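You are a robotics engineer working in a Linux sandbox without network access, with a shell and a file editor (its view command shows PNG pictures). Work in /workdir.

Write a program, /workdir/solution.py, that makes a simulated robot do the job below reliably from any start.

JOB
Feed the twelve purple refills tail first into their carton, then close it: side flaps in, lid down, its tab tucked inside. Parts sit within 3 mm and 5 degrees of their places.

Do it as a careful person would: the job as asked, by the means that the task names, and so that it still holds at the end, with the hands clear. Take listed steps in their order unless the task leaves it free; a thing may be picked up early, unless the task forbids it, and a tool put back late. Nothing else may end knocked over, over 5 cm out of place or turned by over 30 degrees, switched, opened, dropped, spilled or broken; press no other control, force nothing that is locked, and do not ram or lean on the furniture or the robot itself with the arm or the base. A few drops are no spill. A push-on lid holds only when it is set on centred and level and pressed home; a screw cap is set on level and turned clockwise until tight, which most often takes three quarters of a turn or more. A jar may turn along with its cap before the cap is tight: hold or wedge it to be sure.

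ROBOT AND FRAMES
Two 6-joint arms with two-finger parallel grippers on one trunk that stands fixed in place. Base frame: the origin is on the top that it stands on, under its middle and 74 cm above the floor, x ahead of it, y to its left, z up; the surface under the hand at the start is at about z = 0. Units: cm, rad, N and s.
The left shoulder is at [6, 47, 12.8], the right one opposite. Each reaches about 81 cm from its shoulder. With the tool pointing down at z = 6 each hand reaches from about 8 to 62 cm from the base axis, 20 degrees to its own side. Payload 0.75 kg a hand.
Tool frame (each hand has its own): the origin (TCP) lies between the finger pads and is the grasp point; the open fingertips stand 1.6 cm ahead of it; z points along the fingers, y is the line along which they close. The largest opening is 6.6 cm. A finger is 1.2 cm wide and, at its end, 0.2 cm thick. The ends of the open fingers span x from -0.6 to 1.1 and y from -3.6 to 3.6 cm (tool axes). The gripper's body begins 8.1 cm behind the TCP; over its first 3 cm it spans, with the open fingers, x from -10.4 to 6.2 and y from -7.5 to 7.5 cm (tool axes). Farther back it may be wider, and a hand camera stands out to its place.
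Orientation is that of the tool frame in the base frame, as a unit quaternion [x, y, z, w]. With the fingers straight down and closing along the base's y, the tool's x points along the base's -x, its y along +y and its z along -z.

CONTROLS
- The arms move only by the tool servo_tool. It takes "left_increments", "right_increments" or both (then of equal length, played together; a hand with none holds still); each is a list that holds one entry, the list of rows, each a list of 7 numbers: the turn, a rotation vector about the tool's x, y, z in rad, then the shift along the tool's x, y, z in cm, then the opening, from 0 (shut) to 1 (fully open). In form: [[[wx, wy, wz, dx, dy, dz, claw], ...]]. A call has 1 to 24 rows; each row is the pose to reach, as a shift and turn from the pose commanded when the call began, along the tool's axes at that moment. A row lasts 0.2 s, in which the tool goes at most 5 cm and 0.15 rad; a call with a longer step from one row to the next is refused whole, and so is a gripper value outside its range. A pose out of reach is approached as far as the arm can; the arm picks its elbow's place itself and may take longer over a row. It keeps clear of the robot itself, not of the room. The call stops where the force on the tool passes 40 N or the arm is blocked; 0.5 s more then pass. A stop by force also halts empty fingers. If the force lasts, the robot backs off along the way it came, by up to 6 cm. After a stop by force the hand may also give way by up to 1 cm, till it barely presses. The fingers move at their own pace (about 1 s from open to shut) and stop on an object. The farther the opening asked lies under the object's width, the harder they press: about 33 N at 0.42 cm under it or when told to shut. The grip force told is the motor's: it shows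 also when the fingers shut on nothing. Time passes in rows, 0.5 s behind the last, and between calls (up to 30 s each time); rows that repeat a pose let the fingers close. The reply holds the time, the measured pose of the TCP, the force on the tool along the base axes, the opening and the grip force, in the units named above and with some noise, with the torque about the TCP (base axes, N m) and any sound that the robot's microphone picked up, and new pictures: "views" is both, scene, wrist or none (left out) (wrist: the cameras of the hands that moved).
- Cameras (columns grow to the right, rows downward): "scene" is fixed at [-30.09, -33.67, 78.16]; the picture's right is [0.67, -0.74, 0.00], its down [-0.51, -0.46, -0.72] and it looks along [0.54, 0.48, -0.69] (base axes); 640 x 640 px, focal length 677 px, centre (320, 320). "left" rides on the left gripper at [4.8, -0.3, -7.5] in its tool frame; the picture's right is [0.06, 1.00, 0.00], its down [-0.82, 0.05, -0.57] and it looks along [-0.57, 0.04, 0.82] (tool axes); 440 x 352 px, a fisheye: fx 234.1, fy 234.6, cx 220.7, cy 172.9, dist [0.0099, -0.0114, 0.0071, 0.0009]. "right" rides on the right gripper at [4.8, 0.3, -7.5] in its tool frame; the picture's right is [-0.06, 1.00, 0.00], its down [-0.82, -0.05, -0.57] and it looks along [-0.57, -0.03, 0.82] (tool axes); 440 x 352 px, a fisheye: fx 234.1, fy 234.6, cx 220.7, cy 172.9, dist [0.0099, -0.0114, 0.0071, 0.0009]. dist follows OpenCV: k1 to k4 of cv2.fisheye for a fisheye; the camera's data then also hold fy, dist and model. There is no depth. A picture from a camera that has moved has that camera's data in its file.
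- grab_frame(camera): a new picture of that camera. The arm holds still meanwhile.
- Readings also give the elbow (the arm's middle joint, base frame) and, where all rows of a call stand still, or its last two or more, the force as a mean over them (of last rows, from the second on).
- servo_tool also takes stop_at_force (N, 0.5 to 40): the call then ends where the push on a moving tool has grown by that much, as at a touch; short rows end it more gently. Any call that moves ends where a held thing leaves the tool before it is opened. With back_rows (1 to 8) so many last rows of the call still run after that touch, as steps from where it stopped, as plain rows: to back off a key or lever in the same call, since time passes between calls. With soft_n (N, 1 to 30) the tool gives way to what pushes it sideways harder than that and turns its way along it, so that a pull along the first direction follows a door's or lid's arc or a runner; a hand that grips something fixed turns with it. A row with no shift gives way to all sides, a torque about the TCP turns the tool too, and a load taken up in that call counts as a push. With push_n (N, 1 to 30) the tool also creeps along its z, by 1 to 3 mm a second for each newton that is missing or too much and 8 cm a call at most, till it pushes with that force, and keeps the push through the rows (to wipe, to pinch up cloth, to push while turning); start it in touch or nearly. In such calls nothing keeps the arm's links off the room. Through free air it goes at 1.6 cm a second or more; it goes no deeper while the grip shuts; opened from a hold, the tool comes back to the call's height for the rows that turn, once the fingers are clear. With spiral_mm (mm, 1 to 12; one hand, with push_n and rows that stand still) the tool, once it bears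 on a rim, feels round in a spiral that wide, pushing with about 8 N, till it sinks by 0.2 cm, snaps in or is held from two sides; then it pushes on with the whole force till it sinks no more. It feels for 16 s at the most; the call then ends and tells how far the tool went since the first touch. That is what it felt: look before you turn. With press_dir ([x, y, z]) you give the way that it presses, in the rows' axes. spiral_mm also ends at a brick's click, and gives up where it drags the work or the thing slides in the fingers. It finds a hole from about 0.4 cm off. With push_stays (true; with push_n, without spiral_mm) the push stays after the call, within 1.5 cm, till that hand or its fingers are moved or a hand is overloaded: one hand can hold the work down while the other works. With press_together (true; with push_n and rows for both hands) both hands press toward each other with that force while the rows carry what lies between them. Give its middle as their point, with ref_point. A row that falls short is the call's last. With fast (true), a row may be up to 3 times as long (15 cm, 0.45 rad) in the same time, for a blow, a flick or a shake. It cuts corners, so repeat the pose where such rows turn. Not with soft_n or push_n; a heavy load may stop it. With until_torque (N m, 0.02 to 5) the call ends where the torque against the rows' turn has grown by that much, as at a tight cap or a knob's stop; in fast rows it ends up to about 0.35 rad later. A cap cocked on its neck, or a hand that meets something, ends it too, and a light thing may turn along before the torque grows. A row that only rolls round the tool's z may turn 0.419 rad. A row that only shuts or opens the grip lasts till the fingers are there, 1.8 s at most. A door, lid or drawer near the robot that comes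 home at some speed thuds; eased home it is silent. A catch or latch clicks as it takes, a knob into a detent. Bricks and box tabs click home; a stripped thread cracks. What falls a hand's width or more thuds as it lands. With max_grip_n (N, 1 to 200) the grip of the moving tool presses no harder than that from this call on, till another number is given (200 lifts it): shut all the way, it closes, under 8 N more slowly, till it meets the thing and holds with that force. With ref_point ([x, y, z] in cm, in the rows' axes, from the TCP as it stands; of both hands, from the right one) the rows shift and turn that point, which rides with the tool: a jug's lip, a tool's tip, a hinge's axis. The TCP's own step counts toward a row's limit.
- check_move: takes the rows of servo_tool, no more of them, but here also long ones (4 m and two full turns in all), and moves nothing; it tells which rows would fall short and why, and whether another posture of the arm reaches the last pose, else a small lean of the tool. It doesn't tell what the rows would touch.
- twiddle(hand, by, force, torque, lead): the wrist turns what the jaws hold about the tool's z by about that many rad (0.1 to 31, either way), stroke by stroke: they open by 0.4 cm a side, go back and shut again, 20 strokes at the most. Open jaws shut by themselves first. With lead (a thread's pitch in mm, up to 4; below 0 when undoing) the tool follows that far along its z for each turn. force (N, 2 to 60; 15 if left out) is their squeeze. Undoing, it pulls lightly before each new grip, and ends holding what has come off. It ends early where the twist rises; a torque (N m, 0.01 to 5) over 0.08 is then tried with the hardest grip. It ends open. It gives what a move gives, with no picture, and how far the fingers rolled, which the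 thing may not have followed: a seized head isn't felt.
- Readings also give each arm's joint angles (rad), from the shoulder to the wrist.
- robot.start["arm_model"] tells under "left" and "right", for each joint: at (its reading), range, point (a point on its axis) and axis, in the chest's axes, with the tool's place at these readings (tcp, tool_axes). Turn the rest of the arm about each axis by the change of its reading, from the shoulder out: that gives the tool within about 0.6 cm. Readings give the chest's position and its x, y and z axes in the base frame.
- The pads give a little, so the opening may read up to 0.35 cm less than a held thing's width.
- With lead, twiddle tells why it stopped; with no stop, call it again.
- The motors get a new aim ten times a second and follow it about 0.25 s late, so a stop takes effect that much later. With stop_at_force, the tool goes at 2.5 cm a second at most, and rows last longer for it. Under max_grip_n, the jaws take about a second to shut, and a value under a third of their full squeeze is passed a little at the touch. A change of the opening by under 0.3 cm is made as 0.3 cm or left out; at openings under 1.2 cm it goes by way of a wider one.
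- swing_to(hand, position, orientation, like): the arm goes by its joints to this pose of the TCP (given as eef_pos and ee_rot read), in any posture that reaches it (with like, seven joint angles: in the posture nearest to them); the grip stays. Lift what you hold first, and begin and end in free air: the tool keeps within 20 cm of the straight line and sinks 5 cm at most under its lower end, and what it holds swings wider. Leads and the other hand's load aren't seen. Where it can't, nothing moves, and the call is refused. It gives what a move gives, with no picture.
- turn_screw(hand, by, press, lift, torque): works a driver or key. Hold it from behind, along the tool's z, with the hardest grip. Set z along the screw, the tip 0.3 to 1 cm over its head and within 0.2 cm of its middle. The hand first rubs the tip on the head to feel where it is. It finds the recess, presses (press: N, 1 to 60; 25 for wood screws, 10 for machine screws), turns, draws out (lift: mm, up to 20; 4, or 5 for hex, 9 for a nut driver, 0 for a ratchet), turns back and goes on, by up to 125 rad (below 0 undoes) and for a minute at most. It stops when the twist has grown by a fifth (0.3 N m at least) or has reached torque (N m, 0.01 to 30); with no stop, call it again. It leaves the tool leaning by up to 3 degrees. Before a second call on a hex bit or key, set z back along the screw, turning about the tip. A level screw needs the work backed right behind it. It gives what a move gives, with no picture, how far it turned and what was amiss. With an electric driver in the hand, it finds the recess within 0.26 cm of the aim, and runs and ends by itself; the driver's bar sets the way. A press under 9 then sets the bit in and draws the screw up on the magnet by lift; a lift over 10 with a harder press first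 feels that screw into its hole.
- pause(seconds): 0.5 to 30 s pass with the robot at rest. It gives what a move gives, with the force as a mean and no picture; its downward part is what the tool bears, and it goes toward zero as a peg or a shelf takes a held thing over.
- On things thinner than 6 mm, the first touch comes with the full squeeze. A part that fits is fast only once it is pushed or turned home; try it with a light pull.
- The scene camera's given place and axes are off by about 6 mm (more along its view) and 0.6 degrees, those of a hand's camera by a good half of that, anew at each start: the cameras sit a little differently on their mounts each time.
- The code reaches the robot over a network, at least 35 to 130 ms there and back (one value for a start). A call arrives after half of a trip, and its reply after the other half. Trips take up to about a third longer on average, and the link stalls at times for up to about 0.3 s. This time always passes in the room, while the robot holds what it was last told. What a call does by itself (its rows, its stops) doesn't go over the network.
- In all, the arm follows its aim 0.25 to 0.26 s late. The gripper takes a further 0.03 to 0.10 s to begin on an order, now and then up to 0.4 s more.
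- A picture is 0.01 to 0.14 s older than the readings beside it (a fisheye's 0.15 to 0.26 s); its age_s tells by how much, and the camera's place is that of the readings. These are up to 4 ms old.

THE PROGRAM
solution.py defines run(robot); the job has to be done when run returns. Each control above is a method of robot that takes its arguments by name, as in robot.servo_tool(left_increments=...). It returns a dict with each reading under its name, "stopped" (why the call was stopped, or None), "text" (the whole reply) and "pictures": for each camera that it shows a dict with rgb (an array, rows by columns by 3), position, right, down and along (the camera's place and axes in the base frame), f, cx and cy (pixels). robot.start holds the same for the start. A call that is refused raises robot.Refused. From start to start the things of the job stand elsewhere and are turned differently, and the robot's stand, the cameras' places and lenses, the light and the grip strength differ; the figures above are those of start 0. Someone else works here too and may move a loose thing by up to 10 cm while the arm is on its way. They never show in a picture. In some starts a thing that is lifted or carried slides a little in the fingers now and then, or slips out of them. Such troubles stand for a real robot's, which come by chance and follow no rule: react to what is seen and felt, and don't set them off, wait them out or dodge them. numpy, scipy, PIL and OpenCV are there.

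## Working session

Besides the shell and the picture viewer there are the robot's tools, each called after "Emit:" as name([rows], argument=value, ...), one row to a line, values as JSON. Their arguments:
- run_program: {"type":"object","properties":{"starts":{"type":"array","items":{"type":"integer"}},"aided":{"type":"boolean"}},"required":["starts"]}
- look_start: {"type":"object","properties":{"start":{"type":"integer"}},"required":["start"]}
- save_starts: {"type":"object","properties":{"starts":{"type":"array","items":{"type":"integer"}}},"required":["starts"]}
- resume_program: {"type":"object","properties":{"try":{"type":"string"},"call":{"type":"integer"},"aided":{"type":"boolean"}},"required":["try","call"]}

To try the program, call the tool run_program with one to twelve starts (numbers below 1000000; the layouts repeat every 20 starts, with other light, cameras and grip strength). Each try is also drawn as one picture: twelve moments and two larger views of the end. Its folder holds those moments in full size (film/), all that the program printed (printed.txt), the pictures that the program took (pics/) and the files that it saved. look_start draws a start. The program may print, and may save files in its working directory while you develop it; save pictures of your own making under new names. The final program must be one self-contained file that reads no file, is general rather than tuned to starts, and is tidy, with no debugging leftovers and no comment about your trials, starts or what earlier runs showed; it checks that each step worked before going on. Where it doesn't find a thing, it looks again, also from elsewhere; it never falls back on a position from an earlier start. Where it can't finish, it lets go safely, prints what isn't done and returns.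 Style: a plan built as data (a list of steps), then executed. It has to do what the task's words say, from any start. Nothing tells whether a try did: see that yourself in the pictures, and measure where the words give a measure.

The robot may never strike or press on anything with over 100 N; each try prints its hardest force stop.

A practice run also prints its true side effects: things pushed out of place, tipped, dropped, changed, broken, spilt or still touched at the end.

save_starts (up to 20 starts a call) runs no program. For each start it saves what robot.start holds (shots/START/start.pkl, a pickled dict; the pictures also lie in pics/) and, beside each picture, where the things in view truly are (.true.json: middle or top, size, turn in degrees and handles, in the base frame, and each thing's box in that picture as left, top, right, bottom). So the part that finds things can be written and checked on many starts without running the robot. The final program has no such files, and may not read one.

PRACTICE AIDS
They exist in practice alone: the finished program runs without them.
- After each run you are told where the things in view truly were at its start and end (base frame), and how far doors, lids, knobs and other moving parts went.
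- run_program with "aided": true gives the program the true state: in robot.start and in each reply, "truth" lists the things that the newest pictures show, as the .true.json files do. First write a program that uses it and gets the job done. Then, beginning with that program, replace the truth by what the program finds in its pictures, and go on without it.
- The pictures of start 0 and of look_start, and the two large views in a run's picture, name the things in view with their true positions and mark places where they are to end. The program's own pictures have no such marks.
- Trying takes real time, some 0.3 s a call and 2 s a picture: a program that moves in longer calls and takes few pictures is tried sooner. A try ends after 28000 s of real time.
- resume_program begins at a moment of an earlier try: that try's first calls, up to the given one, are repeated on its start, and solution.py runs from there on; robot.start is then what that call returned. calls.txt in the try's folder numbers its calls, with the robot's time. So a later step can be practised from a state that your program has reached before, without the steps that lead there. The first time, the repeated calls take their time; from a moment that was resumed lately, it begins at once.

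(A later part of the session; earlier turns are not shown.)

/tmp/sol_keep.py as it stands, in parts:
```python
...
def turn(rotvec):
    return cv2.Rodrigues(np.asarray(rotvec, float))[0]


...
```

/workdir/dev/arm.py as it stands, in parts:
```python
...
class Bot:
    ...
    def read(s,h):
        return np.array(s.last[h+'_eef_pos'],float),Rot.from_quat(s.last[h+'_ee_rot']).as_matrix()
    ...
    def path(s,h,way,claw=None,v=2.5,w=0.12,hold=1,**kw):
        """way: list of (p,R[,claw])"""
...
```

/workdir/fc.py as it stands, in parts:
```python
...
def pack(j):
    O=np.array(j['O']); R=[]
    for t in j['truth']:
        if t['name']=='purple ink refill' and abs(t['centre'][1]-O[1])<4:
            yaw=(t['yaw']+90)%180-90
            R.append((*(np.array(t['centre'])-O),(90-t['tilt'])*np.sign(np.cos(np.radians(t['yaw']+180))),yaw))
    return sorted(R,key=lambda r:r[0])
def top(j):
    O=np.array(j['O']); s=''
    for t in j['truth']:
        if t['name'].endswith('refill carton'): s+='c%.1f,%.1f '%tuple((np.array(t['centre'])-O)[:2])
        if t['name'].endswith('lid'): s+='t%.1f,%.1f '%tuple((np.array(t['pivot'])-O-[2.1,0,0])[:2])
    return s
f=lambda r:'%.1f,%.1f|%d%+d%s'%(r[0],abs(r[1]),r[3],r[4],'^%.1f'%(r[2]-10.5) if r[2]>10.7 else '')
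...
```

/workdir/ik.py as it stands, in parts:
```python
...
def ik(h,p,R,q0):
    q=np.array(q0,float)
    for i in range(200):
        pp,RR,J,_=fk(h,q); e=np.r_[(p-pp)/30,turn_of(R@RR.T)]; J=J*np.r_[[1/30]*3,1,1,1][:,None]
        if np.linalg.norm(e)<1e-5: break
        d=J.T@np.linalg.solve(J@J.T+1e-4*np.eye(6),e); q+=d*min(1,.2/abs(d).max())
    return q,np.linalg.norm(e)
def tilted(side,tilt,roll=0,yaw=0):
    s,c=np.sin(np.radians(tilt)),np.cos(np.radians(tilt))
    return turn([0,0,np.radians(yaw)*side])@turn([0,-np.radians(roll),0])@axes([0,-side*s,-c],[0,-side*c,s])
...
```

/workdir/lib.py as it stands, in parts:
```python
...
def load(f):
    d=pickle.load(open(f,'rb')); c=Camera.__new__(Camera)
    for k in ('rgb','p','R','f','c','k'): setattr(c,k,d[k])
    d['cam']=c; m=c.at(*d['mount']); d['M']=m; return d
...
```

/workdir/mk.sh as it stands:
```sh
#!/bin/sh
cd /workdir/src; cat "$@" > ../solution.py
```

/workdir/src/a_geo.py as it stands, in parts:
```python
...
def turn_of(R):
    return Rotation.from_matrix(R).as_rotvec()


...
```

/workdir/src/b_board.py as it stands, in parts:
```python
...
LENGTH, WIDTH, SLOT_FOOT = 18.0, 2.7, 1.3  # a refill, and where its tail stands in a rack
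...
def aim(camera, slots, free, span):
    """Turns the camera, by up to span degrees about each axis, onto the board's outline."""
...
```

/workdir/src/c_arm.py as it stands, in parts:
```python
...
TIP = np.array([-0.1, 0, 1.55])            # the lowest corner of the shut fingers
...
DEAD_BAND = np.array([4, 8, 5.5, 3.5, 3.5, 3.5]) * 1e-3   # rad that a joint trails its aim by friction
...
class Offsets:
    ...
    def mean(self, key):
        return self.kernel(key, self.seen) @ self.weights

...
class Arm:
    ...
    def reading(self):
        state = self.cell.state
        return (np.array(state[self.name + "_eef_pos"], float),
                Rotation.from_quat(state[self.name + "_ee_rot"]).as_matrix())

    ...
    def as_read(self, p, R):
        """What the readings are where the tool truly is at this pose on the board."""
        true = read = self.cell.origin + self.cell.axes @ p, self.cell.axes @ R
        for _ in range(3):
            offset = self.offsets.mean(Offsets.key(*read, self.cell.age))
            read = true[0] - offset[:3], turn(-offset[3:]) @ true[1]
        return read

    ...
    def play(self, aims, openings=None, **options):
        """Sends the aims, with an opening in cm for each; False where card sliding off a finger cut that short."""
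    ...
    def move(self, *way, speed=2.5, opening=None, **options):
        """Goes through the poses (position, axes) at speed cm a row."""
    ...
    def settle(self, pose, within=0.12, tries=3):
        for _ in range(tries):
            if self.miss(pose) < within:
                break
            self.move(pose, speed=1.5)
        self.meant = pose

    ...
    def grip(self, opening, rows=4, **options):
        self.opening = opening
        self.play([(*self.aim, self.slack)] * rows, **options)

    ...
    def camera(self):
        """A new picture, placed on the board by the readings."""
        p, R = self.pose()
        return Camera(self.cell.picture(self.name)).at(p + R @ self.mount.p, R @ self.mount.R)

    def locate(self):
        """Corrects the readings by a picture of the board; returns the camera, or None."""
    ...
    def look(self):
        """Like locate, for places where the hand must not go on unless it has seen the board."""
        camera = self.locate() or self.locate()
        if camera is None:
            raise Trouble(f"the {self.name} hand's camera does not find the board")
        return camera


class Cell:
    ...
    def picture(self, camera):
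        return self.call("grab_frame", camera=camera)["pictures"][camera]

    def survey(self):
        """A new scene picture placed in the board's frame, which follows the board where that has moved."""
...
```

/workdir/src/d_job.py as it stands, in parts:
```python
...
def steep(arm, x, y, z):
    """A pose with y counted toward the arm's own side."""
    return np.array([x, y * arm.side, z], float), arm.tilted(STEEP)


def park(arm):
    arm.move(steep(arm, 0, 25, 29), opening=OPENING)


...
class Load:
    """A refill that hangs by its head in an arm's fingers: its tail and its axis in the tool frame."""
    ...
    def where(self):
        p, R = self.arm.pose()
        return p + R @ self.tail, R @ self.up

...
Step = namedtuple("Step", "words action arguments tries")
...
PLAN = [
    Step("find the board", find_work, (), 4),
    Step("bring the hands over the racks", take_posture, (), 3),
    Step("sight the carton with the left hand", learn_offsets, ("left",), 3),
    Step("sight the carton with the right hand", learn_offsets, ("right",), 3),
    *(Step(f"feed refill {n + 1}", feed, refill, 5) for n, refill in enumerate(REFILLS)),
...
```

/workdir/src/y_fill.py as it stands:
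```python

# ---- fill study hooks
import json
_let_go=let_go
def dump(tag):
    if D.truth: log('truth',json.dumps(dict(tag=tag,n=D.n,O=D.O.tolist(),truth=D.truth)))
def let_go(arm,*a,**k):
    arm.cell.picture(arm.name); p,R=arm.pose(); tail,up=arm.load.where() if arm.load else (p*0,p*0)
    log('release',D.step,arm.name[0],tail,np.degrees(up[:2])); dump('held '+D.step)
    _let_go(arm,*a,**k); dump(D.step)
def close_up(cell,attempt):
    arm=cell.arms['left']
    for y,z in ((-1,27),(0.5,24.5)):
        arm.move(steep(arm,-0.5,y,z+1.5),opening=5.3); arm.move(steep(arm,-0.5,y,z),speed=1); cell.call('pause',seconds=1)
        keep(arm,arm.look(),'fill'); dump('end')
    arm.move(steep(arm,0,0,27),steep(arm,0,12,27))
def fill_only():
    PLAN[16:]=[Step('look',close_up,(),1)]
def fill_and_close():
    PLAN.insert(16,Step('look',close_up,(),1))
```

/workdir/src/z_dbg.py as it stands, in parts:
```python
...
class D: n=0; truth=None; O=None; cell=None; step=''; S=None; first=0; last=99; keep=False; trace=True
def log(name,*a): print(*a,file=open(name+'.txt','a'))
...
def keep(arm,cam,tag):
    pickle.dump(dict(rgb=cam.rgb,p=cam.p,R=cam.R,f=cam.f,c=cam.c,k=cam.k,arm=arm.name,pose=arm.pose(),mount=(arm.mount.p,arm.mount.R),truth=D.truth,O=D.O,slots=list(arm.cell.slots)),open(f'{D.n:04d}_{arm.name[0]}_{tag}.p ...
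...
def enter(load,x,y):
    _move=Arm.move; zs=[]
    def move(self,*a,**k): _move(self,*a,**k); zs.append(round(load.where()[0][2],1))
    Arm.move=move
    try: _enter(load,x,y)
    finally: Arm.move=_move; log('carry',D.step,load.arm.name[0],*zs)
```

```bash
cd /workdir && ls runs | tail -50 | tr '\n' ' '; python3 fc.py land runs/067_start1021 runs/075_start1021 runs/081_start1021 | cut -c1-90; python3 fc.py end runs/067_* runs/072_* runs/075_* runs/081_*
```

```text
053_start1021 053_start3013 054_start1021 054_start3013 055_start1021 056_start1021 057_start1021 057_start1384 057_start3013 058_start1021 058_start1384 058_start3013 059_start1021 059_start1626 059_start3013 060_start1021 061_start1021 062_start1021 063_start1021 064_start1384 065_start1384 066_start1384 067_start1021 067_start1384 068_start1021 069_start1021 070_start1021 071_start1021 072_start1021 072_start1384 072_start3013 073_start1021 074_start1021 075_start1021 075_start1384 075_start3013 076_start1021 077_start1021 078_start1021 079_start1021 079_start1384 080_start1021 080_start3013 081_start1021 081_start1384 082_start1021 083_start2110 083_start3136 084_start3136 085_start1021 067_start1021
  l [ 1.45 -1.28  4.43] [1.87 0.31] 1.8,1.3|2+1^3.0 -> 1.7,1.3|1+0 t0.1,-0.1 
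  r [1.33 1.16 4.54] [ 1.85 -0.32] 1.6,1.2|2-20^2.9 -> 1.5,1.0|3-2 t-0.1,0.0 
  l [ 0.88 -1.19  3.66] [0.13 0.23] 1.0,1.2|0+9^2.2 -> 1.9,1.3|2+0 t-0.1,-0.1 
  r [0.74 1.15 3.59] [ 0.21 -0.33] 0.8,1.1|0-43^2.1 -> 1.5,1.0|0+2 t-0.0,0.1 
  l [ 0.39 -1.26  3.29] [-0.1   0.18] 0.4,1.3|0-86^1.8 -> 1.9,1.3|0-6 t-0.0,-0.1 
  r [0.22 1.19 3.06] [ 0.22 -0.03] 0.3,1.2|0+47^1.5 -> 1.6,1.0|0+1 t-0.0,0.1 
  l [-0.23 -1.23  3.21] [0.11 0.11] -0.2,1.3|0+68^1.7 -> 2.0,1.3|0-4 t-0.0,0.0 
  r [-0.35  1.17  3.2 ] [ 0.01 -0.3 ] -0.4,1.2|0-70^1.7 -> 1.5,1.0|0+3 t-0.1,0.1 
  l [-0.73 -1.23  3.27] [0.09 0.08] -0.7,1.2|0+77^1.8 -> 2.0,1.3|0-2 t-0.0,-0.1 
  r [-0.97  1.29  3.42] [ 0.1  -0.31] -1.0,1.2|0-59^1.9 -> 1.7,1.0|0-1 t-0.0,0.1 
  l [-1.34 -1.21  3.76] [0.21 0.32] -1.3,1.2|0+61^2.3 -> 2.1,1.2|0-17 t-0.0,0.0 
  r [-1.52  1.25  3.63] [ 0.03 -0.26] -1.6,1.2|0-43^2.1 -> 1.7,1.0|0+5 t-0.0,0.1 
075_start1021
  l [ 1.38 -1.26  3.72] [ 1.72 -0.56] 1.7,1.3|2-17^2.2 -> 1.7,1.0|2+0 t0.2,-0.1 
  r [1.15 1.24 3.69] [1.58 0.66] 1.3,1.4|2+23^2.1 -> 1.4,1.0|2+0 t-0.1,0.2 
  r [0.77 1.23 2.93] [1.82 0.41] 1.0,1.3|2+0^1.4 -> 1.5,1.1|2+0 t-0.1,0.1 
  l [ 0.4  -1.28  3.16] [ 2.   -0.23] 0.7,1.4|2-6^1.6 -> 1.9,1.0|2+0 t-0.1,-0.1 
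  l [ 0.01 -1.23  2.4 ] [ 2.33 -0.7 ] 0.4,1.4|2-9^0.9 -> 1.8,1.0|2-2 t-0.0,-0.2 
  r [-0.32  1.34  2.52] [1.69 0.72] -0.1,1.4|2+21^0.9 -> 1.5,1.0|2-3 t-0.0,0.3 c0.0,0.1 
  r [-0.67  1.22  2.58] [2.   0.58] -0.4,1.3|2+2^1.0 -> 1.5,1.0|2-4 t-0.1,0.0 c0.0,0.0 
  l [-1.   -1.17  2.56] [ 1.79 -0.77] -0.7,1.4|2-17^1.1 -> 1.8,1.0|2-2 t-0.1,-0.2 
  l [-1.34 -1.22  2.55] [ 2.09 -0.41] -1.0,1.3|2-12^1.1 -> 1.8,1.0|2-3 t-0.1,-0.1 
  r [-1.7   1.24  2.5 ] [1.65 0.55] -1.5,1.3|2+16^0.9 -> 1.5,1.1|2-3 t-0.1,0.1 c0.0,0.1 
  r [-2.03  1.27  3.83] [ 1.35 -0.09] -1.8,1.2|1-11^2.3 -> 1.5,1.1|2-3 t-0.1,0.1 c-0.1,0.1
  l [-2.08 -1.29  3.99] [1.93 0.96] -1.8,1.2|2+23^2.5 -> 1.8,1.0|1-5 t-0.1,-0.1 
081_start1021
  l [-1.57 -1.21  3.84] [-1.76 -0.14] -1.9,1.2|2+9^2.3 -> -1.9,1.1|2+0 t-0.1,0.0 
  r [-1.3   1.2   3.84] [-1.67 -0.16] -1.7,1.2|2+4^2.2 -> -1.7,1.3|1+0 t-0.1,0.0 
  r [-0.96  1.21  3.29] [-1.85  0.2 ] -1.3,1.3|2+3^1.7 -> -0.9,1.3|0+0 t-0.1,0.1 
  l [-0.63 -1.17  3.19] [-1.74  0.23] -0.9,1.2|2-3^1.6 -> -1.0,1.2|2+0 t-0.1,0.1 
  l [-0.23 -1.16  2.6 ] [-2.16 -0.11] -0.6,1.2|2-6^1.1 -> -0.6,1.2|2+1 t-0.1,0.0 
  r [-0.    1.22  3.  ] [-1.98  0.14] -0.4,1.2|2-1^1.5 -> -0.5,1.3|2+0 t-0.1,0.0 c0.0,0.0 
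  r [0.42 1.16 3.11] [-2.06 -0.04] 0.0,1.1|2+2^1.6 -> 0.0,1.1|2+0 t-0.1,0.0 c0.0,0.0 
  l [ 0.66 -1.2   3.29] [-1.89  0.08] 0.4,1.2|2+0^1.8 -> 0.2,1.2|2+0 t-0.1,0.0 c0.0,0.0 
  l [ 1.07 -1.16  2.72] [-1.98 -0.2 ] 0.8,1.2|2-8^1.2 -> 0.7,1.3|3+1 t-0.1,-0.1 c0.0,0.0 
  r [1.37 1.16 2.94] [-1.95  0.07] 1.0,1.1|2+3^1.4 -> 0.8,1.1|3+0 t-0.1,-0.1 c0.0,0.0 
  r [1.77 1.17 2.71] [-2.14  0.3 ] 1.4,1.1|2+2^1.2 -> 1.2,1.2|2+0 t-0.0,0.0 c0.1,0.0 
  l [ 2.07 -1.23  3.32] [-2.4  -0.05] 1.7,1.2|2-9^1.8 -> 1.5,1.3|3+1 t-0.0,0.0 c0.1,0.0 
067_start1021
  end t-0.0,0.1 L -1.0,1.0|2+1 -0.4,1.1|1+0 0.1,1.2|1-1 0.8,1.2|1-1 1.4,1.1|0-2 2.0,1.2|0-3 R -1.7,1.2|0-4 -0.7,1.3|2+0 -0.1,1.3|1+0 0.5,1.1|1+1 1.0,1.2|1+4 1.7,1.0|0+5
067_start1384
  end t-0.0,0.1 L -0.8,1.2|4+0 -0.3,1.1|3+0 0.4,0.9|2+0 1.0,1.2|2+0 1.5,1.2|1-1 2.0,1.2|0-4 R -1.6,1.4|0-4 -0.5,1.3|3+0 0.1,1.2|2+0 0.8,1.3|2-1 1.3,1.4|2+0 1.8,1.3|1+2
072_start1021
  end t-0.1,0.0 L -1.6,1.1|3+0 -0.7,1.0|3-8 -0.2,1.2|3+3 0.5,1.2|2-3 1.1,1.2|2+1 1.9,1.2|1-1 R -1.4,1.2|3+6 -0.8,1.3|3-3 -0.2,1.3|2+6 0.4,1.2|2-3 1.1,1.3|2+3 1.7,1.2|2+0
072_start1384
072_start3013
075_start1021
  end t-0.1,-0.1 L -1.6,1.3|3+0 -1.0,1.3|2-5 -0.3,1.3|2+2 0.3,1.3|2-11 1.0,1.3|2+3 1.8,1.0|1-5 R -1.5,1.2|2+5 -0.9,1.1|2-7 -0.2,1.2|2+2 0.3,1.2|2-2 1.0,1.2|2+2 1.5,1.0|2-2
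075_start1384
075_start3013
  end t-0.0,-0.1 L -1.4,1.0|3+1 -0.7,1.3|2-4 -0.2,1.3|1-6 0.6,1.4|0-24 1.3,1.3|0+2 2.0,1.3|0-60 R -1.1,1.2|2+3 -0.7,1.2|2+0 0.1,1.0|1+20 0.6,1.2|1+2 1.3,1.2|0+17 1.9,1.2|0+0
081_start1021
  end t-0.0,0.0 L -1.9,1.2|0+42 -1.2,1.3|1-4 -0.6,1.3|1+7 0.0,1.2|1-5 0.7,1.3|1+7 1.5,1.3|3+1 R -1.7,1.2|0+0 -1.2,1.2|0-11 -0.5,1.2|1+0 0.0,1.1|1-7 0.6,1.2|1+5 1.2,1.2|1-1
081_start1384
  end t-0.0,0.1 L -1.9,1.2|0+5 -1.2,1.1|1-5 -0.7,1.2|1+1 -0.1,1.2|2-10 0.6,1.2|2+1 1.5,1.2|3+0 R -1.8,1.3|1+5 -1.2,1.3|1-7 -0.6,1.3|2+2 0.0,1.3|2-1 0.6,1.3|2+7 1.1,1.2|2+3
```

```bash
cd /workdir && cat > src/e63.py <<'E'
def profile_test(cell,attempt,hand):
    arm=cell.arms[hand]; rng=np.random.default_rng(1); out=-arm.side
    arm.move(steep(arm,0,10,29),steep(arm,0,-.3,27),opening=0); arm.move(steep(arm,0,-.3,24.5),speed=.5)
    base=arm.aim; A=cell.axes
    ramp=lambda n:list(np.linspace(1,0,n+1)[1:])
    PROF={'slow':([-.45,-.2*out,1.6],[(t,t) for t in ramp(10)]),
          'r3':([-.6,-.2*out,3],[(t,t) for t in ramp(3)]),
          'r2':([-.6,-.2*out,2],[(t,t) for t in ramp(2)]),
          'r1':([-.6,-.3*out,2],[(0,0)]),
          'late':([-.6,-.2*out,3],[(1,.8),(1,.6),(1,.4),(.5,.2),(0,0)]),
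          'r5':([-.9,-.2*out,5],[(t,t) for t in ramp(5)])}
    for name,(back,rows) in PROF.items():
        back=np.array(back); E=[]
        for i in range(8):
            d=rng.uniform(-.15,.15,3); p,R=base[0]+A@d,base[1]
            arm.play([(p+A@(back*[a,a,b]),R,arm.slack) for a,b in [(.5,.5),(1,1),(1,1),(1,1)]+rows+[(0,0)]*2])
            P,Q=arm.reading(); t=R.T@[0,0,-18]
            E.append(np.r_[A.T@(P+Q@t-p-R@t),np.degrees(A.T@turn_of(Q@R.T))])
        E=np.array(E); log('prof',hand,name,'mean',E.mean(0),'sd',E.std(0,ddof=1),'x',E[:,0]-E[:,0].mean())
    arm.move(steep(arm,0,0,27),steep(arm,0,12,27)); park(arm)
PLAN[4:]=[Step('prof',profile_test,(h,),1) for h in('left','right')]
E
./mk.sh a_geo.py b_board.py c_arm.py d_job.py z_dbg.py e63.py
```

```text
(no output)
```

Emit:
run_program(starts=[1384], aided=true)

```text
start 1384: the program ran to its end; ended at 308 s after 132 calls; force stops 0; side effects: none; picture: runs/086_start1384/film.png
truly, at the start (base frame, cm): purple ink refill middle [14.8, 14.0, 10.3], turned -180.0 degrees; purple ink refill middle [22.8, 14.0, 10.3], turned -180.0 degrees; purple ink refill middle [14.8, 18.5, 10.3], turned -180.0 degrees; purple ink refill middle [22.8, 18.5, 10.3], turned -180.0 degrees; purple ink refill middle [14.8, 23.0, 10.3], turned -180.0 degrees; purple ink refill middle [22.8, 23.0, 10.3], turned -180.0 degrees; purple ink refill middle [14.8, -13.0, 10.3], turned -180.0 degrees; purple ink refill middle [22.8, -13.0, 10.3], turned -180.0 degrees; purple ink refill middle [14.8, -17.5, 10.3], turned -180.0 degrees; purple ink refill middle [22.8, -17.5, 10.3], turned -180.0 degrees; purple ink refill middle [14.8, -22.0, 10.3], turned -180.0 degrees; purple ink refill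 middle [22.8, -22.0, 10.3], turned -180.0 degrees; purple ink carton tuck tab middle [23.4, 0.5, 24.1], turned to 12.0 degrees (shut 100.0, open 0.0); purple ink carton lid middle [22.0, 0.5, 21.7], turned to 122.0 degrees (shut 0.0, open 150.0); purple ink carton right flap middle [19.0, -2.7, 21.0], turned to 118.0 degrees (shut 0.0, open 140.0); purple ink carton left flap middle [18.9, 3.6, 21.1], turned to 112.0 degrees (shut 0.0, open 140.0)
truly, at the end (base frame, cm): purple ink refill middle [14.8, 14.0, 10.3], turned -180.0 degrees; purple ink refill middle [22.8, 14.0, 10.3], turned -180.0 degrees; purple ink refill middle [14.8, 18.5, 10.3], turned -180.0 degrees; purple ink refill middle [22.8, 18.5, 10.3], turned -180.0 degrees; purple ink refill middle [14.8, 23.0, 10.3], turned -180.0 degrees; purple ink refill middle [22.8, 23.0, 10.3], turned -180.0 degrees; purple ink refill middle [14.8, -13.0, 10.3], turned -180.0 degrees; purple ink refill middle [22.8, -13.0, 10.3], turned -180.0 degrees; purple ink refill middle [14.8, -17.5, 10.3], turned -180.0 degrees; purple ink refill middle [22.8, -17.5, 10.3], turned -180.0 degrees; purple ink refill middle [14.8, -22.0, 10.3], turned -180.0 degrees; purple ink refill middle [22.8, -22.0, 10.3], turned -180.0 degrees; purple ink carton left flap middle [18.9, 3.6, 21.1], turned to 112.0 degrees (shut 0.0, open 140.0); purple ink carton right flap middle [19.0, -2.7, 21.0], turned to 118.0 degrees (shut 0.0, open 140.0); purple ink carton tuck tab middle [23.4, 0.5, 24.1], turned to 12.0 degrees (shut 100.0, open 0.0); purple ink carton lid middle [22.0, 0.5, 21.7], turned to 122.0 degrees (shut 0.0, open 150.0)
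truly, parts that move: purple ink carton tuck tab turns from 100 (shut) to 0 (open) degrees: 12 at the start, 12 to 12 on the way, 12 at the end; purple ink carton lid turns from 0 (shut) to 150 (open) degrees: 122 at the start, 122 to 122 on the way, 122 at the end; purple ink carton right flap turns from 0 (shut) to 140 (open) degrees: 118 at the start, 118 to 118 on the way, 118 at the end; purple ink carton left flap turns from 0 (shut) to 140 (open) degrees: 112 at the start, 112 to 112 on the way, 112 at the end
Done: twelve refills are in the carton, and it is closed.
lef 112 lid 122 rig 118 tuc 12 [2.1 0. ]
```

```bash
cd /workdir && cat runs/086_start1384/prof.txt
```

```text
left slow mean [-0.27  0.27 -0.56  0.95  0.31 -0.14] sd [0.04 0.06 0.1  0.15 0.05 0.06] x [-0.05 -0.05  0.05  0.04 -0.01 -0.01  0.01  0.04]
left r3 mean [-0.31  0.27 -0.57  0.96  0.33 -0.18] sd [0.05 0.05 0.12 0.1  0.02 0.05] x [-0.04  0.    0.01  0.   -0.1   0.09  0.02  0.01]
left r2 mean [-0.24  0.28 -0.52  0.9   0.3  -0.11] sd [0.07 0.05 0.06 0.09 0.04 0.06] x [ 0.03  0.02 -0.02 -0.1  -0.02  0.06 -0.07  0.1 ]
left r1 mean [-0.27  0.27 -0.49  0.85  0.28 -0.1 ] sd [0.07 0.07 0.11 0.09 0.05 0.02] x [ 0.03  0.01  0.05 -0.12 -0.02 -0.05  0.11 -0.01]
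left late mean [-0.29  0.29 -0.5   0.88  0.31 -0.16] sd [0.05 0.06 0.05 0.07 0.03 0.05] x [ 0.01 -0.03 -0.1  -0.01  0.01  0.03  0.09 -0.01]
left r5 mean [-0.29  0.27 -0.52  0.91  0.33 -0.18] sd [0.03 0.03 0.09 0.03 0.03 0.06] x [ 0.03 -0.04 -0.02  0.01 -0.   -0.02 -0.02  0.05]
right slow mean [-0.27 -0.32 -0.77 -1.06  0.28  0.02] sd [0.05 0.04 0.12 0.11 0.04 0.05] x [ 0.02  0.01 -0.03  0.01 -0.1   0.    0.01  0.07]
right r3 mean [-0.27 -0.27 -0.6  -0.81  0.22  0.07] sd [0.06 0.06 0.08 0.11 0.08 0.04] x [-0.06 -0.    0.07 -0.08  0.06  0.08 -0.02 -0.05]
right r2 mean [-0.28 -0.25 -0.64 -0.86  0.23  0.08] sd [0.04 0.06 0.14 0.15 0.05 0.04] x [ 0.06  0.   -0.05 -0.03 -0.04 -0.01  0.03  0.03]
right r1 mean [-0.38 -0.3  -0.58 -0.9   0.24  0.08] sd [0.06 0.1  0.1  0.15 0.03 0.06] x [-0.04 -0.01 -0.03 -0.06  0.06  0.13 -0.04 -0.02]
right late mean [-0.34 -0.25 -0.57 -0.82  0.24  0.1 ] sd [0.06 0.06 0.09 0.09 0.03 0.03] x [-0.03 -0.02  0.06 -0.11 -0.05  0.04  0.04  0.07]
right r5 mean [-0.29 -0.26 -0.56 -0.82  0.21  0.07] sd [0.02 0.05 0.08 0.09 0.04 0.03] x [ 0.01 -0.01  0.01 -0.01 -0.02  0.04 -0.01 -0.  ]
```

```bash
cd /workdir && cat > t49.py <<'E'
exec(open('/workdir/ik.py').read().split("if __name__")[0])
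np.set_printoptions(precision=0,suppress=True)
def pose(side,tail,lean,ylean=0):
    R0=tilted(side,40); t=R0.T@[0,-side*.85,-18.05]; R=turn([np.radians(ylean)*side,0,0])@turn([0,np.radians(lean),0])@R0
    return np.array(tail)*[1,-side,1]-R@t,R
for h,side in(('right',-1),('left',1)):
  for y0 in (.5,5.5,-4.5):
    O=np.array([18.8,y0,0])
    q=lambda *a:ik(h,*pose(side,*a),np.array([1.2,.05,0,1.7,.3,.7,2.6]))[0][[0,1,3,4,5,6]]*1000
    for x in (1.5,-2):
        b=q([x,1.2,3],2.5)
        print(h,y0,x,b,'up3',b-q([x,1.2,6],2.5),'up6',b-q([x,1.2,9],2.5),'x+1',b-q([x-1,1.2,3],2.5),'y+1',b-q([x,.2,3],2.5),'lean+1',b-q([x,1.2,3],1.5))
E
python3 t49.py
```

```text
right 0.5 1.5 [1149.  100. 1663.  430.  783. 2520.] up3 [  0.  14.  83.  36. -89. -53.] up6 [   0.   19.  177.   64. -181.  -99.] x+1 [-24.  13. -17.  16.  13. -28.] y+1 [ 11.  29. -38. -11.   3.  19.] lean+1 [-14.   8.  -9.  25.  15. -17.]
right 0.5 -2 [1235.   59. 1716.  370.  739. 2627.] up3 [  0.  15.  82.  34. -91. -48.] up6 [   0.   21.  175.   60. -185.  -88.] x+1 [-26.  10. -13.  20.  11. -34.] y+1 [  9.  30. -38. -10.   4.  16.] lean+1 [-15.   6.  -7.  29.  12. -22.]
right 5.5 1.5 [1196.  252. 1454.  374.  817. 2612.] up3 [  0.   9.  87.  29. -90. -45.] up6 [   0.    8.  189.   52. -185.  -85.] x+1 [-22.  12. -17.  14.  13. -25.] y+1 [  9.  31. -45. -11.   9.  18.] lean+1 [-13.   7. -10.  25.  13. -15.]
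right 5.5 -2 [1274.  214. 1509.  320.  775. 2705.] up3 [  0.  11.  86.  27. -92. -40.] up6 [   0.   11.  185.   48. -188.  -75.] x+1 [-23.   9. -13.  18.  11. -29.] y+1 [  7.  32. -44. -10.  10.  15.] lean+1 [-13.   6.  -7.  28.  11. -19.]
right -4.5 1.5 [1088.  -44. 1840.  486.  779. 2424.] up3 [  0.  17.  82.  41. -89. -61.] up6 [   0.   25.  174.   73. -179. -113.] x+1 [-26.  14. -17.  17.  14. -31.] y+1 [ 14.  28. -32. -11.  -3.  20.] lean+1 [-15.   9.  -9.  25.  16. -18.]
right -4.5 -2 [1184.  -91. 1894.  422.  732. 2542.] up3 [  0.  18.  82.  40. -92. -56.] up6 [   0.   26.  174.   70. -185. -102.] x+1 [-29.  12. -13.  22.  12. -38.] y+1 [ 12.  30. -32. -10.  -2.  18.] lean+1 [-17.   7.  -7.  30.  14. -24.]
left 0.5 1.5 [1137.   71. 1701.  442.  780. 2501.] up3 [  0.  15.  82.  37. -89. -54.] up6 [   0.   20.  176.   66. -180. -102.] x+1 [-24.  13. -17.  16.  13. -29.] y+1 [ 11.  29. -37. -11.   2.  19.] lean+1 [-14.   8.  -9.  25.  15. -17.]
left 0.5 -2 [1225.   28. 1754.  381.  736. 2610.] up3 [  0.  16.  82.  35. -92. -49.] up6 [   0.   22.  174.   62. -185.  -91.] x+1 [-26.  10. -13.  20.  12. -35.] y+1 [ 10.  30. -37. -10.   2.  17.] lean+1 [-15.   6.  -7.  29.  13. -22.]
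left 5.5 1.5 [1074.  -72. 1872.  497.  782. 2404.] up3 [  0.  18.  82.  42. -89. -62.] up6 [   0.   25.  174.   75. -179. -115.] x+1 [-27.  15. -17.  17.  14. -32.] y+1 [ 15.  28. -31. -11.  -4.  20.] lean+1 [-16.   9.  -9.  24.  16. -18.]
left 5.5 -2 [1172. -121. 1926.  432.  735. 2524.] up3 [  0.  18.  82.  41. -92. -57.] up6 [   0.   26.  174.   71. -185. -105.] x+1 [-30.  12. -13.  22.  13. -39.] y+1 [ 13.  30. -32. -10.  -4.  18.] lean+1 [-17.   7.  -7.  30.  14. -24.]
left -4.5 1.5 [1187.  221. 1499.  385.  808. 2593.] up3 [  0.  10.  86.  30. -90. -46.] up6 [   0.   11.  186.   55. -184.  -88.] x+1 [-22.  12. -17.  15.  13. -26.] y+1 [  9.  31. -43. -11.   8.  18.] lean+1 [-13.   7. -10.  25.  14. -15.]
left -4.5 -2 [1267.  182. 1553.  330.  766. 2690.] up3 [  0.  12.  85.  28. -92. -41.] up6 [   0.   14.  182.   51. -187.  -77.] x+1 [-24.   9. -13.  18.  11. -30.] y+1 [  7.  31. -43. -10.   8.  16.] lean+1 [-14.   6.  -7.  28.  11. -19.]
```

```bash
cd /workdir && cat > t50.py <<'E'
import glob,json,re,numpy as np,os
from fc import pack,top,f
for d in sorted(glob.glob('runs/0[5-8]*')):
    if not os.path.exists(d+'/release.txt') or not os.path.exists(d+'/truth.txt'): continue
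    J=[json.loads(l) for l in open(d+'/truth.txt')]; H=[i for i,j in enumerate(J) if j['tag'].startswith('held')]
    rel=[l for l in open(d+'/release.txt')]; n=0; s=''
    for i,l in zip(H,rel):
        m=re.match(r'feed refill (\d+) (\w) \[(.*?)\] \[(.*?)\]',l)
        if not m or not pack(J[i]) or i+1>=len(J): continue
        tail=np.array(m[3].split(),float); lean=np.array(m[4].split(),float)
        if abs(lean[0])<1.2: continue
        h=max(pack(J[i]),key=lambda r:r[2]); sg=np.sign(lean[0])
        a=[q for q in pack(J[i+1]) if q[1]*h[1]>0]
        if not a: continue
        a=min(a,key=lambda q:abs(q[0]+0-sg*0-(tail[0]+sg*.3))+(0 if 1 else 0)) if 0 else (a[0] if sg>0 else a[-1]); n+=1
        if (a[0]-tail[0])*sg<.12: s+='\n   #%s %s %s %s %s -> %s %s'%(m[1],m[2],tail,lean,f(h),f(a),top(J[i]))
    if n: print(d[5:],n,s)
E
python3 t50.py
```

```text
054_start1021 12 
   #3 l [ 0.99 -1.24  5.42] [2.49 0.16] 1.4,1.2|2-2^3.9 -> 1.1,1.3|0+1 t-0.0,-0.1 
054_start3013 12 
   #3 l [ 1.06 -1.24  5.44] [1.94 0.16] 1.4,1.3|2+8^3.9 -> -0.6,1.3|10+1 t-0.0,-0.1 
   #5 l [ 0.21 -1.24  5.1 ] [2.31 0.29] 0.6,1.2|2+1^3.5 -> -1.1,1.3|7+0 t-0.0,-0.1 
   #7 l [-0.25 -1.3   5.15] [1.89 0.22] 0.1,1.2|2+4^3.6 -> -1.5,1.3|5+0 t-0.0,-0.1 
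   #9 l [-0.94 -1.32  5.02] [2.17 0.17] -0.6,1.3|2+0^3.2 -> -1.8,1.3|0-2 t-0.0,-0.1 
057_start1021 2 
057_start1384 2 
057_start3013 2 
067_start1021 2 
067_start1384 2 
072_start1021 12 
   #3 r [0.82 1.26 3.74] [ 1.67 -0.48] 1.1,1.2|2-18^2.2 -> 0.8,1.3|0-3 t-0.1,0.1 
072_start1384 1 
   #1 l [ 1.39 -1.18  4.41] [1.57 0.1 ] 1.7,1.3|2+13^2.9 -> -0.3,1.3|13+0 t-0.0,-0.1 
072_start3013 9 
075_start1021 12 
075_start1384 2 
   #2 r [1.08 1.28 3.69] [2.19 0.69] 1.5,1.4|2+27^2.1 -> -0.7,1.0|10-1 t-0.0,0.3 
075_start3013 11 
   #1 l [ 1.44 -1.15  3.73] [ 1.56 -0.42] 1.7,1.3|1-2^2.1 -> 1.4,1.3|0-1 t0.1,-0.1 
   #3 r [0.8  1.29 4.11] [ 1.41 -0.91] 1.0,1.2|2-24^2.6 -> 0.9,1.3|2+1 t-0.1,0.1 
080_start1021 6 
080_start3013 8 
081_start1021 12 
   #3 r [-0.96  1.21  3.29] [-1.85  0.2 ] -1.3,1.3|2+3^1.7 -> -0.9,1.3|0+0 t-0.1,0.1 
081_start1384 12 
083_start2110 4 
083_start3136 4 
   #1 l [-1.55 -1.15  3.51] [-1.51 -0.22] -1.8,1.4|2+3^2.0 -> 0.4,1.3|12+0 t-0.0,-0.1 
   #3 l [-0.69 -1.2   3.22] [-1.72  0.18] -1.0,1.3|2-2^1.4 -> 1.1,1.3|7+1 t-0.0,-0.1 
084_start3136 1 
   #1 l [-1.4  -0.96  3.58] [-2.37 -0.3 ] -1.7,1.1|3+6^1.8 -> 0.5,1.1|12+0 t-0.1,0.0 
```

```bash
cd /workdir && python3 fc.py steps runs/067_start1021 runs/067_start1384 | cut -c1-200; for r in 058_start1021 058_start1384 058_start3013 059_start1021 059_start1626 059_start3013 064_start1384 065_start1384 066_start1384; do echo $r; cut -d' ' -f3- runs/$r/release.txt | head -3 | tr '\n' ';'; python3 fc.py steps runs/$r | tail -1 | cut -c1-220; done
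```

```text
067_start1021
  1 t-0.1,-0.1 L 1.7,1.3|1+0 R 
  2 t-0.1,0.0 L 1.9,1.2|2+0 R 1.5,1.0|3-2
  3 t-0.1,-0.1 L 0.8,1.1|0+5 1.9,1.3|2+0 R 1.6,0.9|2-1
  4 t-0.0,0.1 L 1.2,1.1|0-1 2.0,1.2|0-1 R 0.8,1.2|0-1 1.5,1.0|0+2
  5 t-0.0,-0.1 L 0.3,1.3|0+7 1.2,1.3|0-6 1.9,1.3|0-6 R 0.8,1.1|0-12 1.6,0.9|0-5
  6 t-0.0,0.1 L 0.6,1.2|0+1 1.3,1.1|0-1 2.0,1.2|0-2 R 0.2,1.1|0-1 0.9,1.2|0+0 1.6,1.0|0+1
  7 t-0.0,0.0 L -0.2,1.3|0+1 0.6,1.3|0-4 1.3,1.2|0-4 2.0,1.3|0-4 R 0.2,1.0|0-4 0.9,1.1|0-4 1.6,0.9|0-4
  8 t-0.1,0.1 L -0.1,1.2|0-3 0.5,1.2|0+0 1.2,1.1|0+0 1.9,1.2|0-3 R -0.4,1.3|0-2 0.2,1.1|0-1 0.8,1.2|0+1 1.5,1.0|0+3
  9 t-0.0,-0.1 L -0.7,1.3|0-5 0.1,1.3|1-1 0.8,1.3|1-1 1.4,1.3|0-2 2.0,1.3|0-2 R -0.3,1.2|0-1 0.4,1.0|1+1 1.0,1.1|1+4 1.6,0.9|0+5
  10 t-0.0,0.1 L -0.6,1.1|0+1 0.0,1.2|0-2 0.7,1.2|0-2 1.4,1.1|0-3 2.1,1.2|0-5 R -1.0,1.3|0-2 -0.3,1.3|0+0 0.4,1.1|0+0 1.0,1.2|0+2 1.7,1.0|0-1
  11 t-0.0,0.0 L -1.5,1.1|0+2 -0.4,1.2|2+2 0.1,1.3|1+0 0.8,1.2|1+0 1.4,1.2|0-1 2.1,1.2|0-17 R -0.7,1.3|2+1 -0.2,1.3|1+1 0.4,1.1|1+2 1.0,1.2|1+4 1.7,1.0|0+6
  12 t-0.0,0.1 L -1.0,1.0|2+1 -0.4,1.1|1+0 0.1,1.2|1-1 0.8,1.2|1-1 1.4,1.1|0-2 2.0,1.2|0-3 R -1.7,1.2|0-4 -0.7,1.3|2+0 -0.1,1.3|1+0 0.5,1.1|1+1 1.0,1.2|1+4 1.7,1.0|0+5
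  end t-0.0,0.1 L -1.0,1.0|2+1 -0.4,1.1|1+0 0.1,1.2|1-1 0.8,1.2|1-1 1.4,1.1|0-2 2.0,1.2|0-3 R -1.7,1.2|0-4 -0.7,1.3|2+0 -0.1,1.3|1+0 0.5,1.1|1+1 1.0,1.2|1+4 1.7,1.0|0+5
  end t-0.0,0.1 L -1.0,1.0|2+1 -0.4,1.1|1+0 0.1,1.2|1-1 0.8,1.2|1-1 1.4,1.1|0-2 2.0,1.2|0-3 R -1.7,1.2|0-4 -0.7,1.3|2+0 -0.1,1.3|1+0 0.5,1.1|1+1 1.0,1.2|1+4 1.7,1.0|0+5
067_start1384
  1 t-0.1,0.0 L 1.8,1.3|2-1 R 
  2 t-0.0,0.1 L 1.8,1.2|2+0 R 1.6,1.2|3-8
  3 t-0.0,-0.1 L 0.9,1.3|0+0 1.9,1.3|2-3 R 1.7,1.1|2-2
  4 t-0.0,0.0 L 1.3,1.3|3-1 1.9,1.3|2-3 R 0.6,1.2|0-3 1.7,1.1|2-2
  5 t-0.0,-0.1 L 0.4,1.3|0+2 1.4,1.3|3-2 1.9,1.3|2-3 R 1.1,1.2|3-2 1.7,1.1|2-2
  6 t-0.0,0.1 L 0.9,1.2|3+2 1.4,1.2|3-1 1.9,1.2|2-2 R 0.1,1.2|0-4 1.2,1.3|3-1 1.8,1.3|2-2
  7 t-0.0,-0.1 L -0.2,1.0|0+21 0.9,1.3|3-1 1.5,1.3|2-1 2.0,1.3|1-3 R 0.7,1.1|3-3 1.2,1.2|3+0 1.8,1.1|2+0
  8 t-0.0,0.0 L 0.3,0.9|3+0 0.9,1.2|3-1 1.4,1.2|2-1 1.9,1.2|1-4 R -0.5,1.2|0-4 0.7,1.2|3-4 1.2,1.3|3+0 1.8,1.2|2-1
  9 t-0.0,-0.1 L -0.9,1.2|0+1 0.3,1.1|3-2 1.0,1.3|3+0 1.5,1.3|2+0 2.0,1.3|1-4 R 0.0,1.1|3-2 0.7,1.1|3-2 1.3,1.2|2+0 1.8,1.2|2+1
  10 t-0.0,0.1 L -0.2,1.1|2+0 0.4,0.9|2-1 1.0,1.2|2+0 1.5,1.2|1-1 2.0,1.2|0-5 R -1.0,1.3|0+7 0.1,1.2|2+0 0.8,1.3|2-1 1.3,1.4|2+0 1.8,1.3|1+3
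  11 t-0.0,0.0 L -1.4,1.3|0+3 -0.3,1.2|2+1 0.4,1.0|2+1 1.0,1.3|2+1 1.5,1.2|1+0 2.0,1.2|0-3 R -0.6,1.2|3+0 0.0,1.1|2+1 0.7,1.2|2+1 1.2,1.3|2+2 1.7,1.3|1+3
  12 t-0.0,0.1 L -0.8,1.2|4+0 -0.3,1.1|3+0 0.4,0.9|2+0 1.0,1.2|2+0 1.5,1.2|1-1 2.0,1.2|0-4 R -1.6,1.4|0-4 -0.5,1.3|3+0 0.1,1.2|2+0 0.8,1.3|2-1 1.3,1.4|2+0 1.8,1.3|1+2
  end t-0.0,0.1 L -0.8,1.2|4+0 -0.3,1.1|3+0 0.4,0.9|2+0 1.0,1.2|2+0 1.5,1.2|1-1 2.0,1.2|0-4 R -1.6,1.4|0-4 -0.5,1.3|3+0 0.1,1.2|2+0 0.8,1.3|2-1 1.3,1.4|2+0 1.8,1.3|1+2
  end t-0.0,0.1 L -0.8,1.2|4+0 -0.3,1.1|3+0 0.4,0.9|2+0 1.0,1.2|2+0 1.5,1.2|1-1 2.0,1.2|0-4 R -1.6,1.4|0-4 -0.5,1.3|3+0 0.1,1.2|2+0 0.8,1.3|2-1 1.3,1.4|2+0 1.8,1.3|1+2
058_start1021
1 l [ 2.03 -1.36  4.22] [0.08 0.15];  1 t-0.1,-0.1 L -0.3,1.3|12+0 R 
058_start1384
1 l [ 1.67 -1.45  4.28] [0.54 0.21];  1 t-0.1,-0.1 L -0.2,1.3|13+0 R 
058_start3013
1 l [ 1.68 -1.44  4.06] [0.23 0.69];  1 t-0.1,-0.1 L -0.3,1.2|13+0 R 
059_start1021
1 l [ 1.66 -1.28  4.94] [0.63 0.05];2 r [1.43 1.08 4.63] [ 0.92 -0.12];3 l [ 1.19 -1.15  3.86] [-0.08 -0.18];  end t-0.1,0.0 L -1.3,1.2|0-1 -0.7,1.1|0+3 -0.1,1.1|0-3 0.7,1.0|0-1 1.3,1.2|0-4 1.9,1.2|0-2 R -1.8,1.3|0-1 -1.0,1.3|0+5 -0.3,1.3|0-2 0.4,1.0|0-1 1.1,1.3|0+0 1.7,1.2|0-16
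059_start1626
1 l [ 1.72 -1.32  5.14] [0.8  0.84];  1 t-0.0,-0.1 L -0.2,1.0|12-6 R 
059_start3013
1 l [ 1.62 -1.09  4.42] [ 0.74 -0.07];2 r [1.4  1.34 5.06] [ 0.72 -0.13];3 l [ 1.03 -1.28  3.74] [0.32 0.39];  9 t-0.0,-0.1 L -1.0,1.3|0+0 0.2,1.3|3+2 0.9,1.3|2+2 1.4,1.3|2+0 2.0,1.2|1-3 R -0.1,1.0|3-5 0.5,0.9|2-2 1.2,1.2|2-3 1.7,1.0|1+1
064_start1384
  v7 t-0.1,0.0 L -1.3,1.3|2+0 -0.8,1.3|1+0 -0.2,1.3|0-1 0.3,1.3|1-1 0.8,1.2|2-1 1.4,1.3|3-2 R -1.5,1.2|3-1 -1.0,1.1|2-1 -0.5,1.1|1+0 0.1,1.2|0-1 0.6,1.2|1-1 1.1,1.2|2+0
065_start1384
  open c0.1,0.1 t-0.0,0.0 L -1.7,1.2|1-2 -1.1,1.2|2+0 -0.6,1.2|3-1 0.0,1.1|4-1 0.5,1.1|5-2 1.1,1.2|6-4 R -1.8,1.3|0-2 -1.3,1.3|1-2 -0.8,1.2|2-2 -0.2,1.3|3-1 0.3,1.3|4-1 0.8,1.3|5+0
066_start1384
  shut c0.1,0.0 L -1.2,1.3|2+0 -0.6,1.3|2+0 0.2,1.3|2+0 1.0,1.2|3+0 1.6,1.2|2+0 2.1,1.3|1+0 R -1.4,1.3|3+0 -0.8,1.2|2-1 -0.1,1.2|3+0 0.8,1.3|4+0 1.3,1.3|3+0 1.8,1.3|2-1cut: runs/064_start1384/release.txt: No such file or directory
cut: runs/065_start1384/release.txt: No such file or directory
cut: runs/066_start1384/release.txt: No such file or directory
```

```bash
cd /workdir && cat > src/e64.py <<'E'
GRASP=19.35; SIDE=1.14
def pick(arm):
    slot = next((slot for slot in arm.cell.slots if slot[1] * arm.side > 0), None)
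    x, y = slot[0], abs(slot[1])
    over, head = steep(arm, x, y + 0.85, 22.3), steep(arm, x, y + 0.85, GRASP)
    arm.move(steep(arm, x, y, 26), over, opening=2.6)
    arm.cell.survey()
    arm.look()
    arm.settle(over, 0.3, 1)
    arm.move(head, speed=1.2)
    arm.settle(head, 0.15, 2)
    arm.look()
    arm.grip(0, 5)
    arm.load = Load(arm, slot)
    p, R = arm.pose()
    arm.load.depth = SLOT_FOOT+LENGTH-(p+R@TIP)[2]
    arm.cell.slots.remove(slot)
    arm.move((p + [0, 0, 6], R), speed=1.2)
def watch(arm,tag):
    if D.watch: arm.cell.picture(arm.name); dump('w %s %s'%(D.step[12:],tag))
D.watch=False
def led(arm,pose):
    p,R=arm.as_read(*pose); lead=np.mean(arm.leads[-3:],0)
    return p+lead[:3],turn(lead[3:])@R
def stroke(load,goal,room,again):
    arm=load.arm; out=-arm.side; lean=-np.clip((.9-room)*1.5,0,1.1)
    at=lambda t,u:load.pose(goal+[-room*t,-.3*out*t,5*u],lean*t)
    slack=DEAD_BAND*[-1,1,1,1,-1,-1]
    rows=[(1,0),(1.2,0),(1,.5),(1,1),(1,1),(1,1)] if again else []
    rows+=[(t,t) for t in (.8,.6,.4,.2,0,0,0)]
    arm.play([(*led(arm,at(*r)),slack) for r in rows])
    p,R=arm.reading(); arm.leads.append(np.r_[arm.aim[0]-p,turn_of(arm.aim[1]@R.T)])
    arm.locate()
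    tail,up=load.where(); off=np.degrees(turn_of(arm.pose()[1]@load.pose(goal)[1].T))
    log('creep',D.step,arm.name[0],'goal',goal,'err',tail-goal,off,'lead',arm.leads[-1][:3],np.degrees(arm.leads[-1][3:]))
    return tail-goal,off
def lower(load,n):
    arm=load.arm; out=-arm.side; mouth=load.where()[0][0]
    goal=np.array([XS[n]+BIAS[arm.name],SIDE*out,CORNERS[n]-LENGTH+load.depth]); room=min(.9,XS[n]+1.97)
    first=not hasattr(arm,'leads'); start=goal-[room+first,.3*out,-5]; lean=-np.clip((.9-room)*1.5,0,1.1)
    arm.move(load.pose([mouth,.7*out,17],lean),load.pose(start,lean),speed=1)
    watch(arm,'down')
    if first:
        p,R=arm.reading(); arm.leads=[np.r_[arm.aim[0]-p,turn_of(arm.aim[1]@R.T)]]
        for i in range(3): stroke(load,goal-[1,.2*out,-.5],room,i>0); arm.leads=arm.leads[i==0:]
    for i in range(4):
        err,off=stroke(load,goal,room,i>0 or first)
        if err[0]>-.06 and abs(err[1])<.08 and abs(err[2])<.25 and abs(off).max()<.3: break
def _lg(arm, tight):
    arm.load = None
    arm.grip(0.6)
    p, R = arm.pose()
    arm.move((p + [-.1, 0, 2.0], R), speed=1)
    arm.move(steep(arm, -.3, 0, 26),opening=5.3); arm.move(steep(arm, -.3, 0, 24.5),speed=1)
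    keep(arm,arm.locate() or arm.camera(),'fill')
    arm.move(steep(arm, 0, 0, 26),steep(arm, 0, 12, 27))
_let_go=_lg
def feed(cell, attempt, hand, n):
    arm = cell.arms[hand]; other,=[a for a in cell.arms.values() if a is not arm]
    if abs(other.pose()[0][1]) < 22: park(other)
    if arm.load is None: pick(arm)
    enter(arm.load, max(-1.97 if n==11 else -1.85,min(-.2,XS[n]-1)), -0.6 * arm.side)
    lower(arm.load, n)
    let_go(arm, False)
BIAS={'left':0,'right':.05}
XS=[1.775-.66*(n//2)-.245*(n%2) for n in range(12)]
CORNERS=[20.9,20.55]+[20.35]*10
PLAN[4:16]=[Step(f"feed refill {n + 1}", feed, (("left","right","right","left")[n%4], n), 3) for n in range(12)]
def put_back(arm): pass
fill_only()
E
./mk.sh a_geo.py b_board.py c_arm.py d_job.py z_dbg.py y_fill.py e64.py
```

```text
(no output)
```

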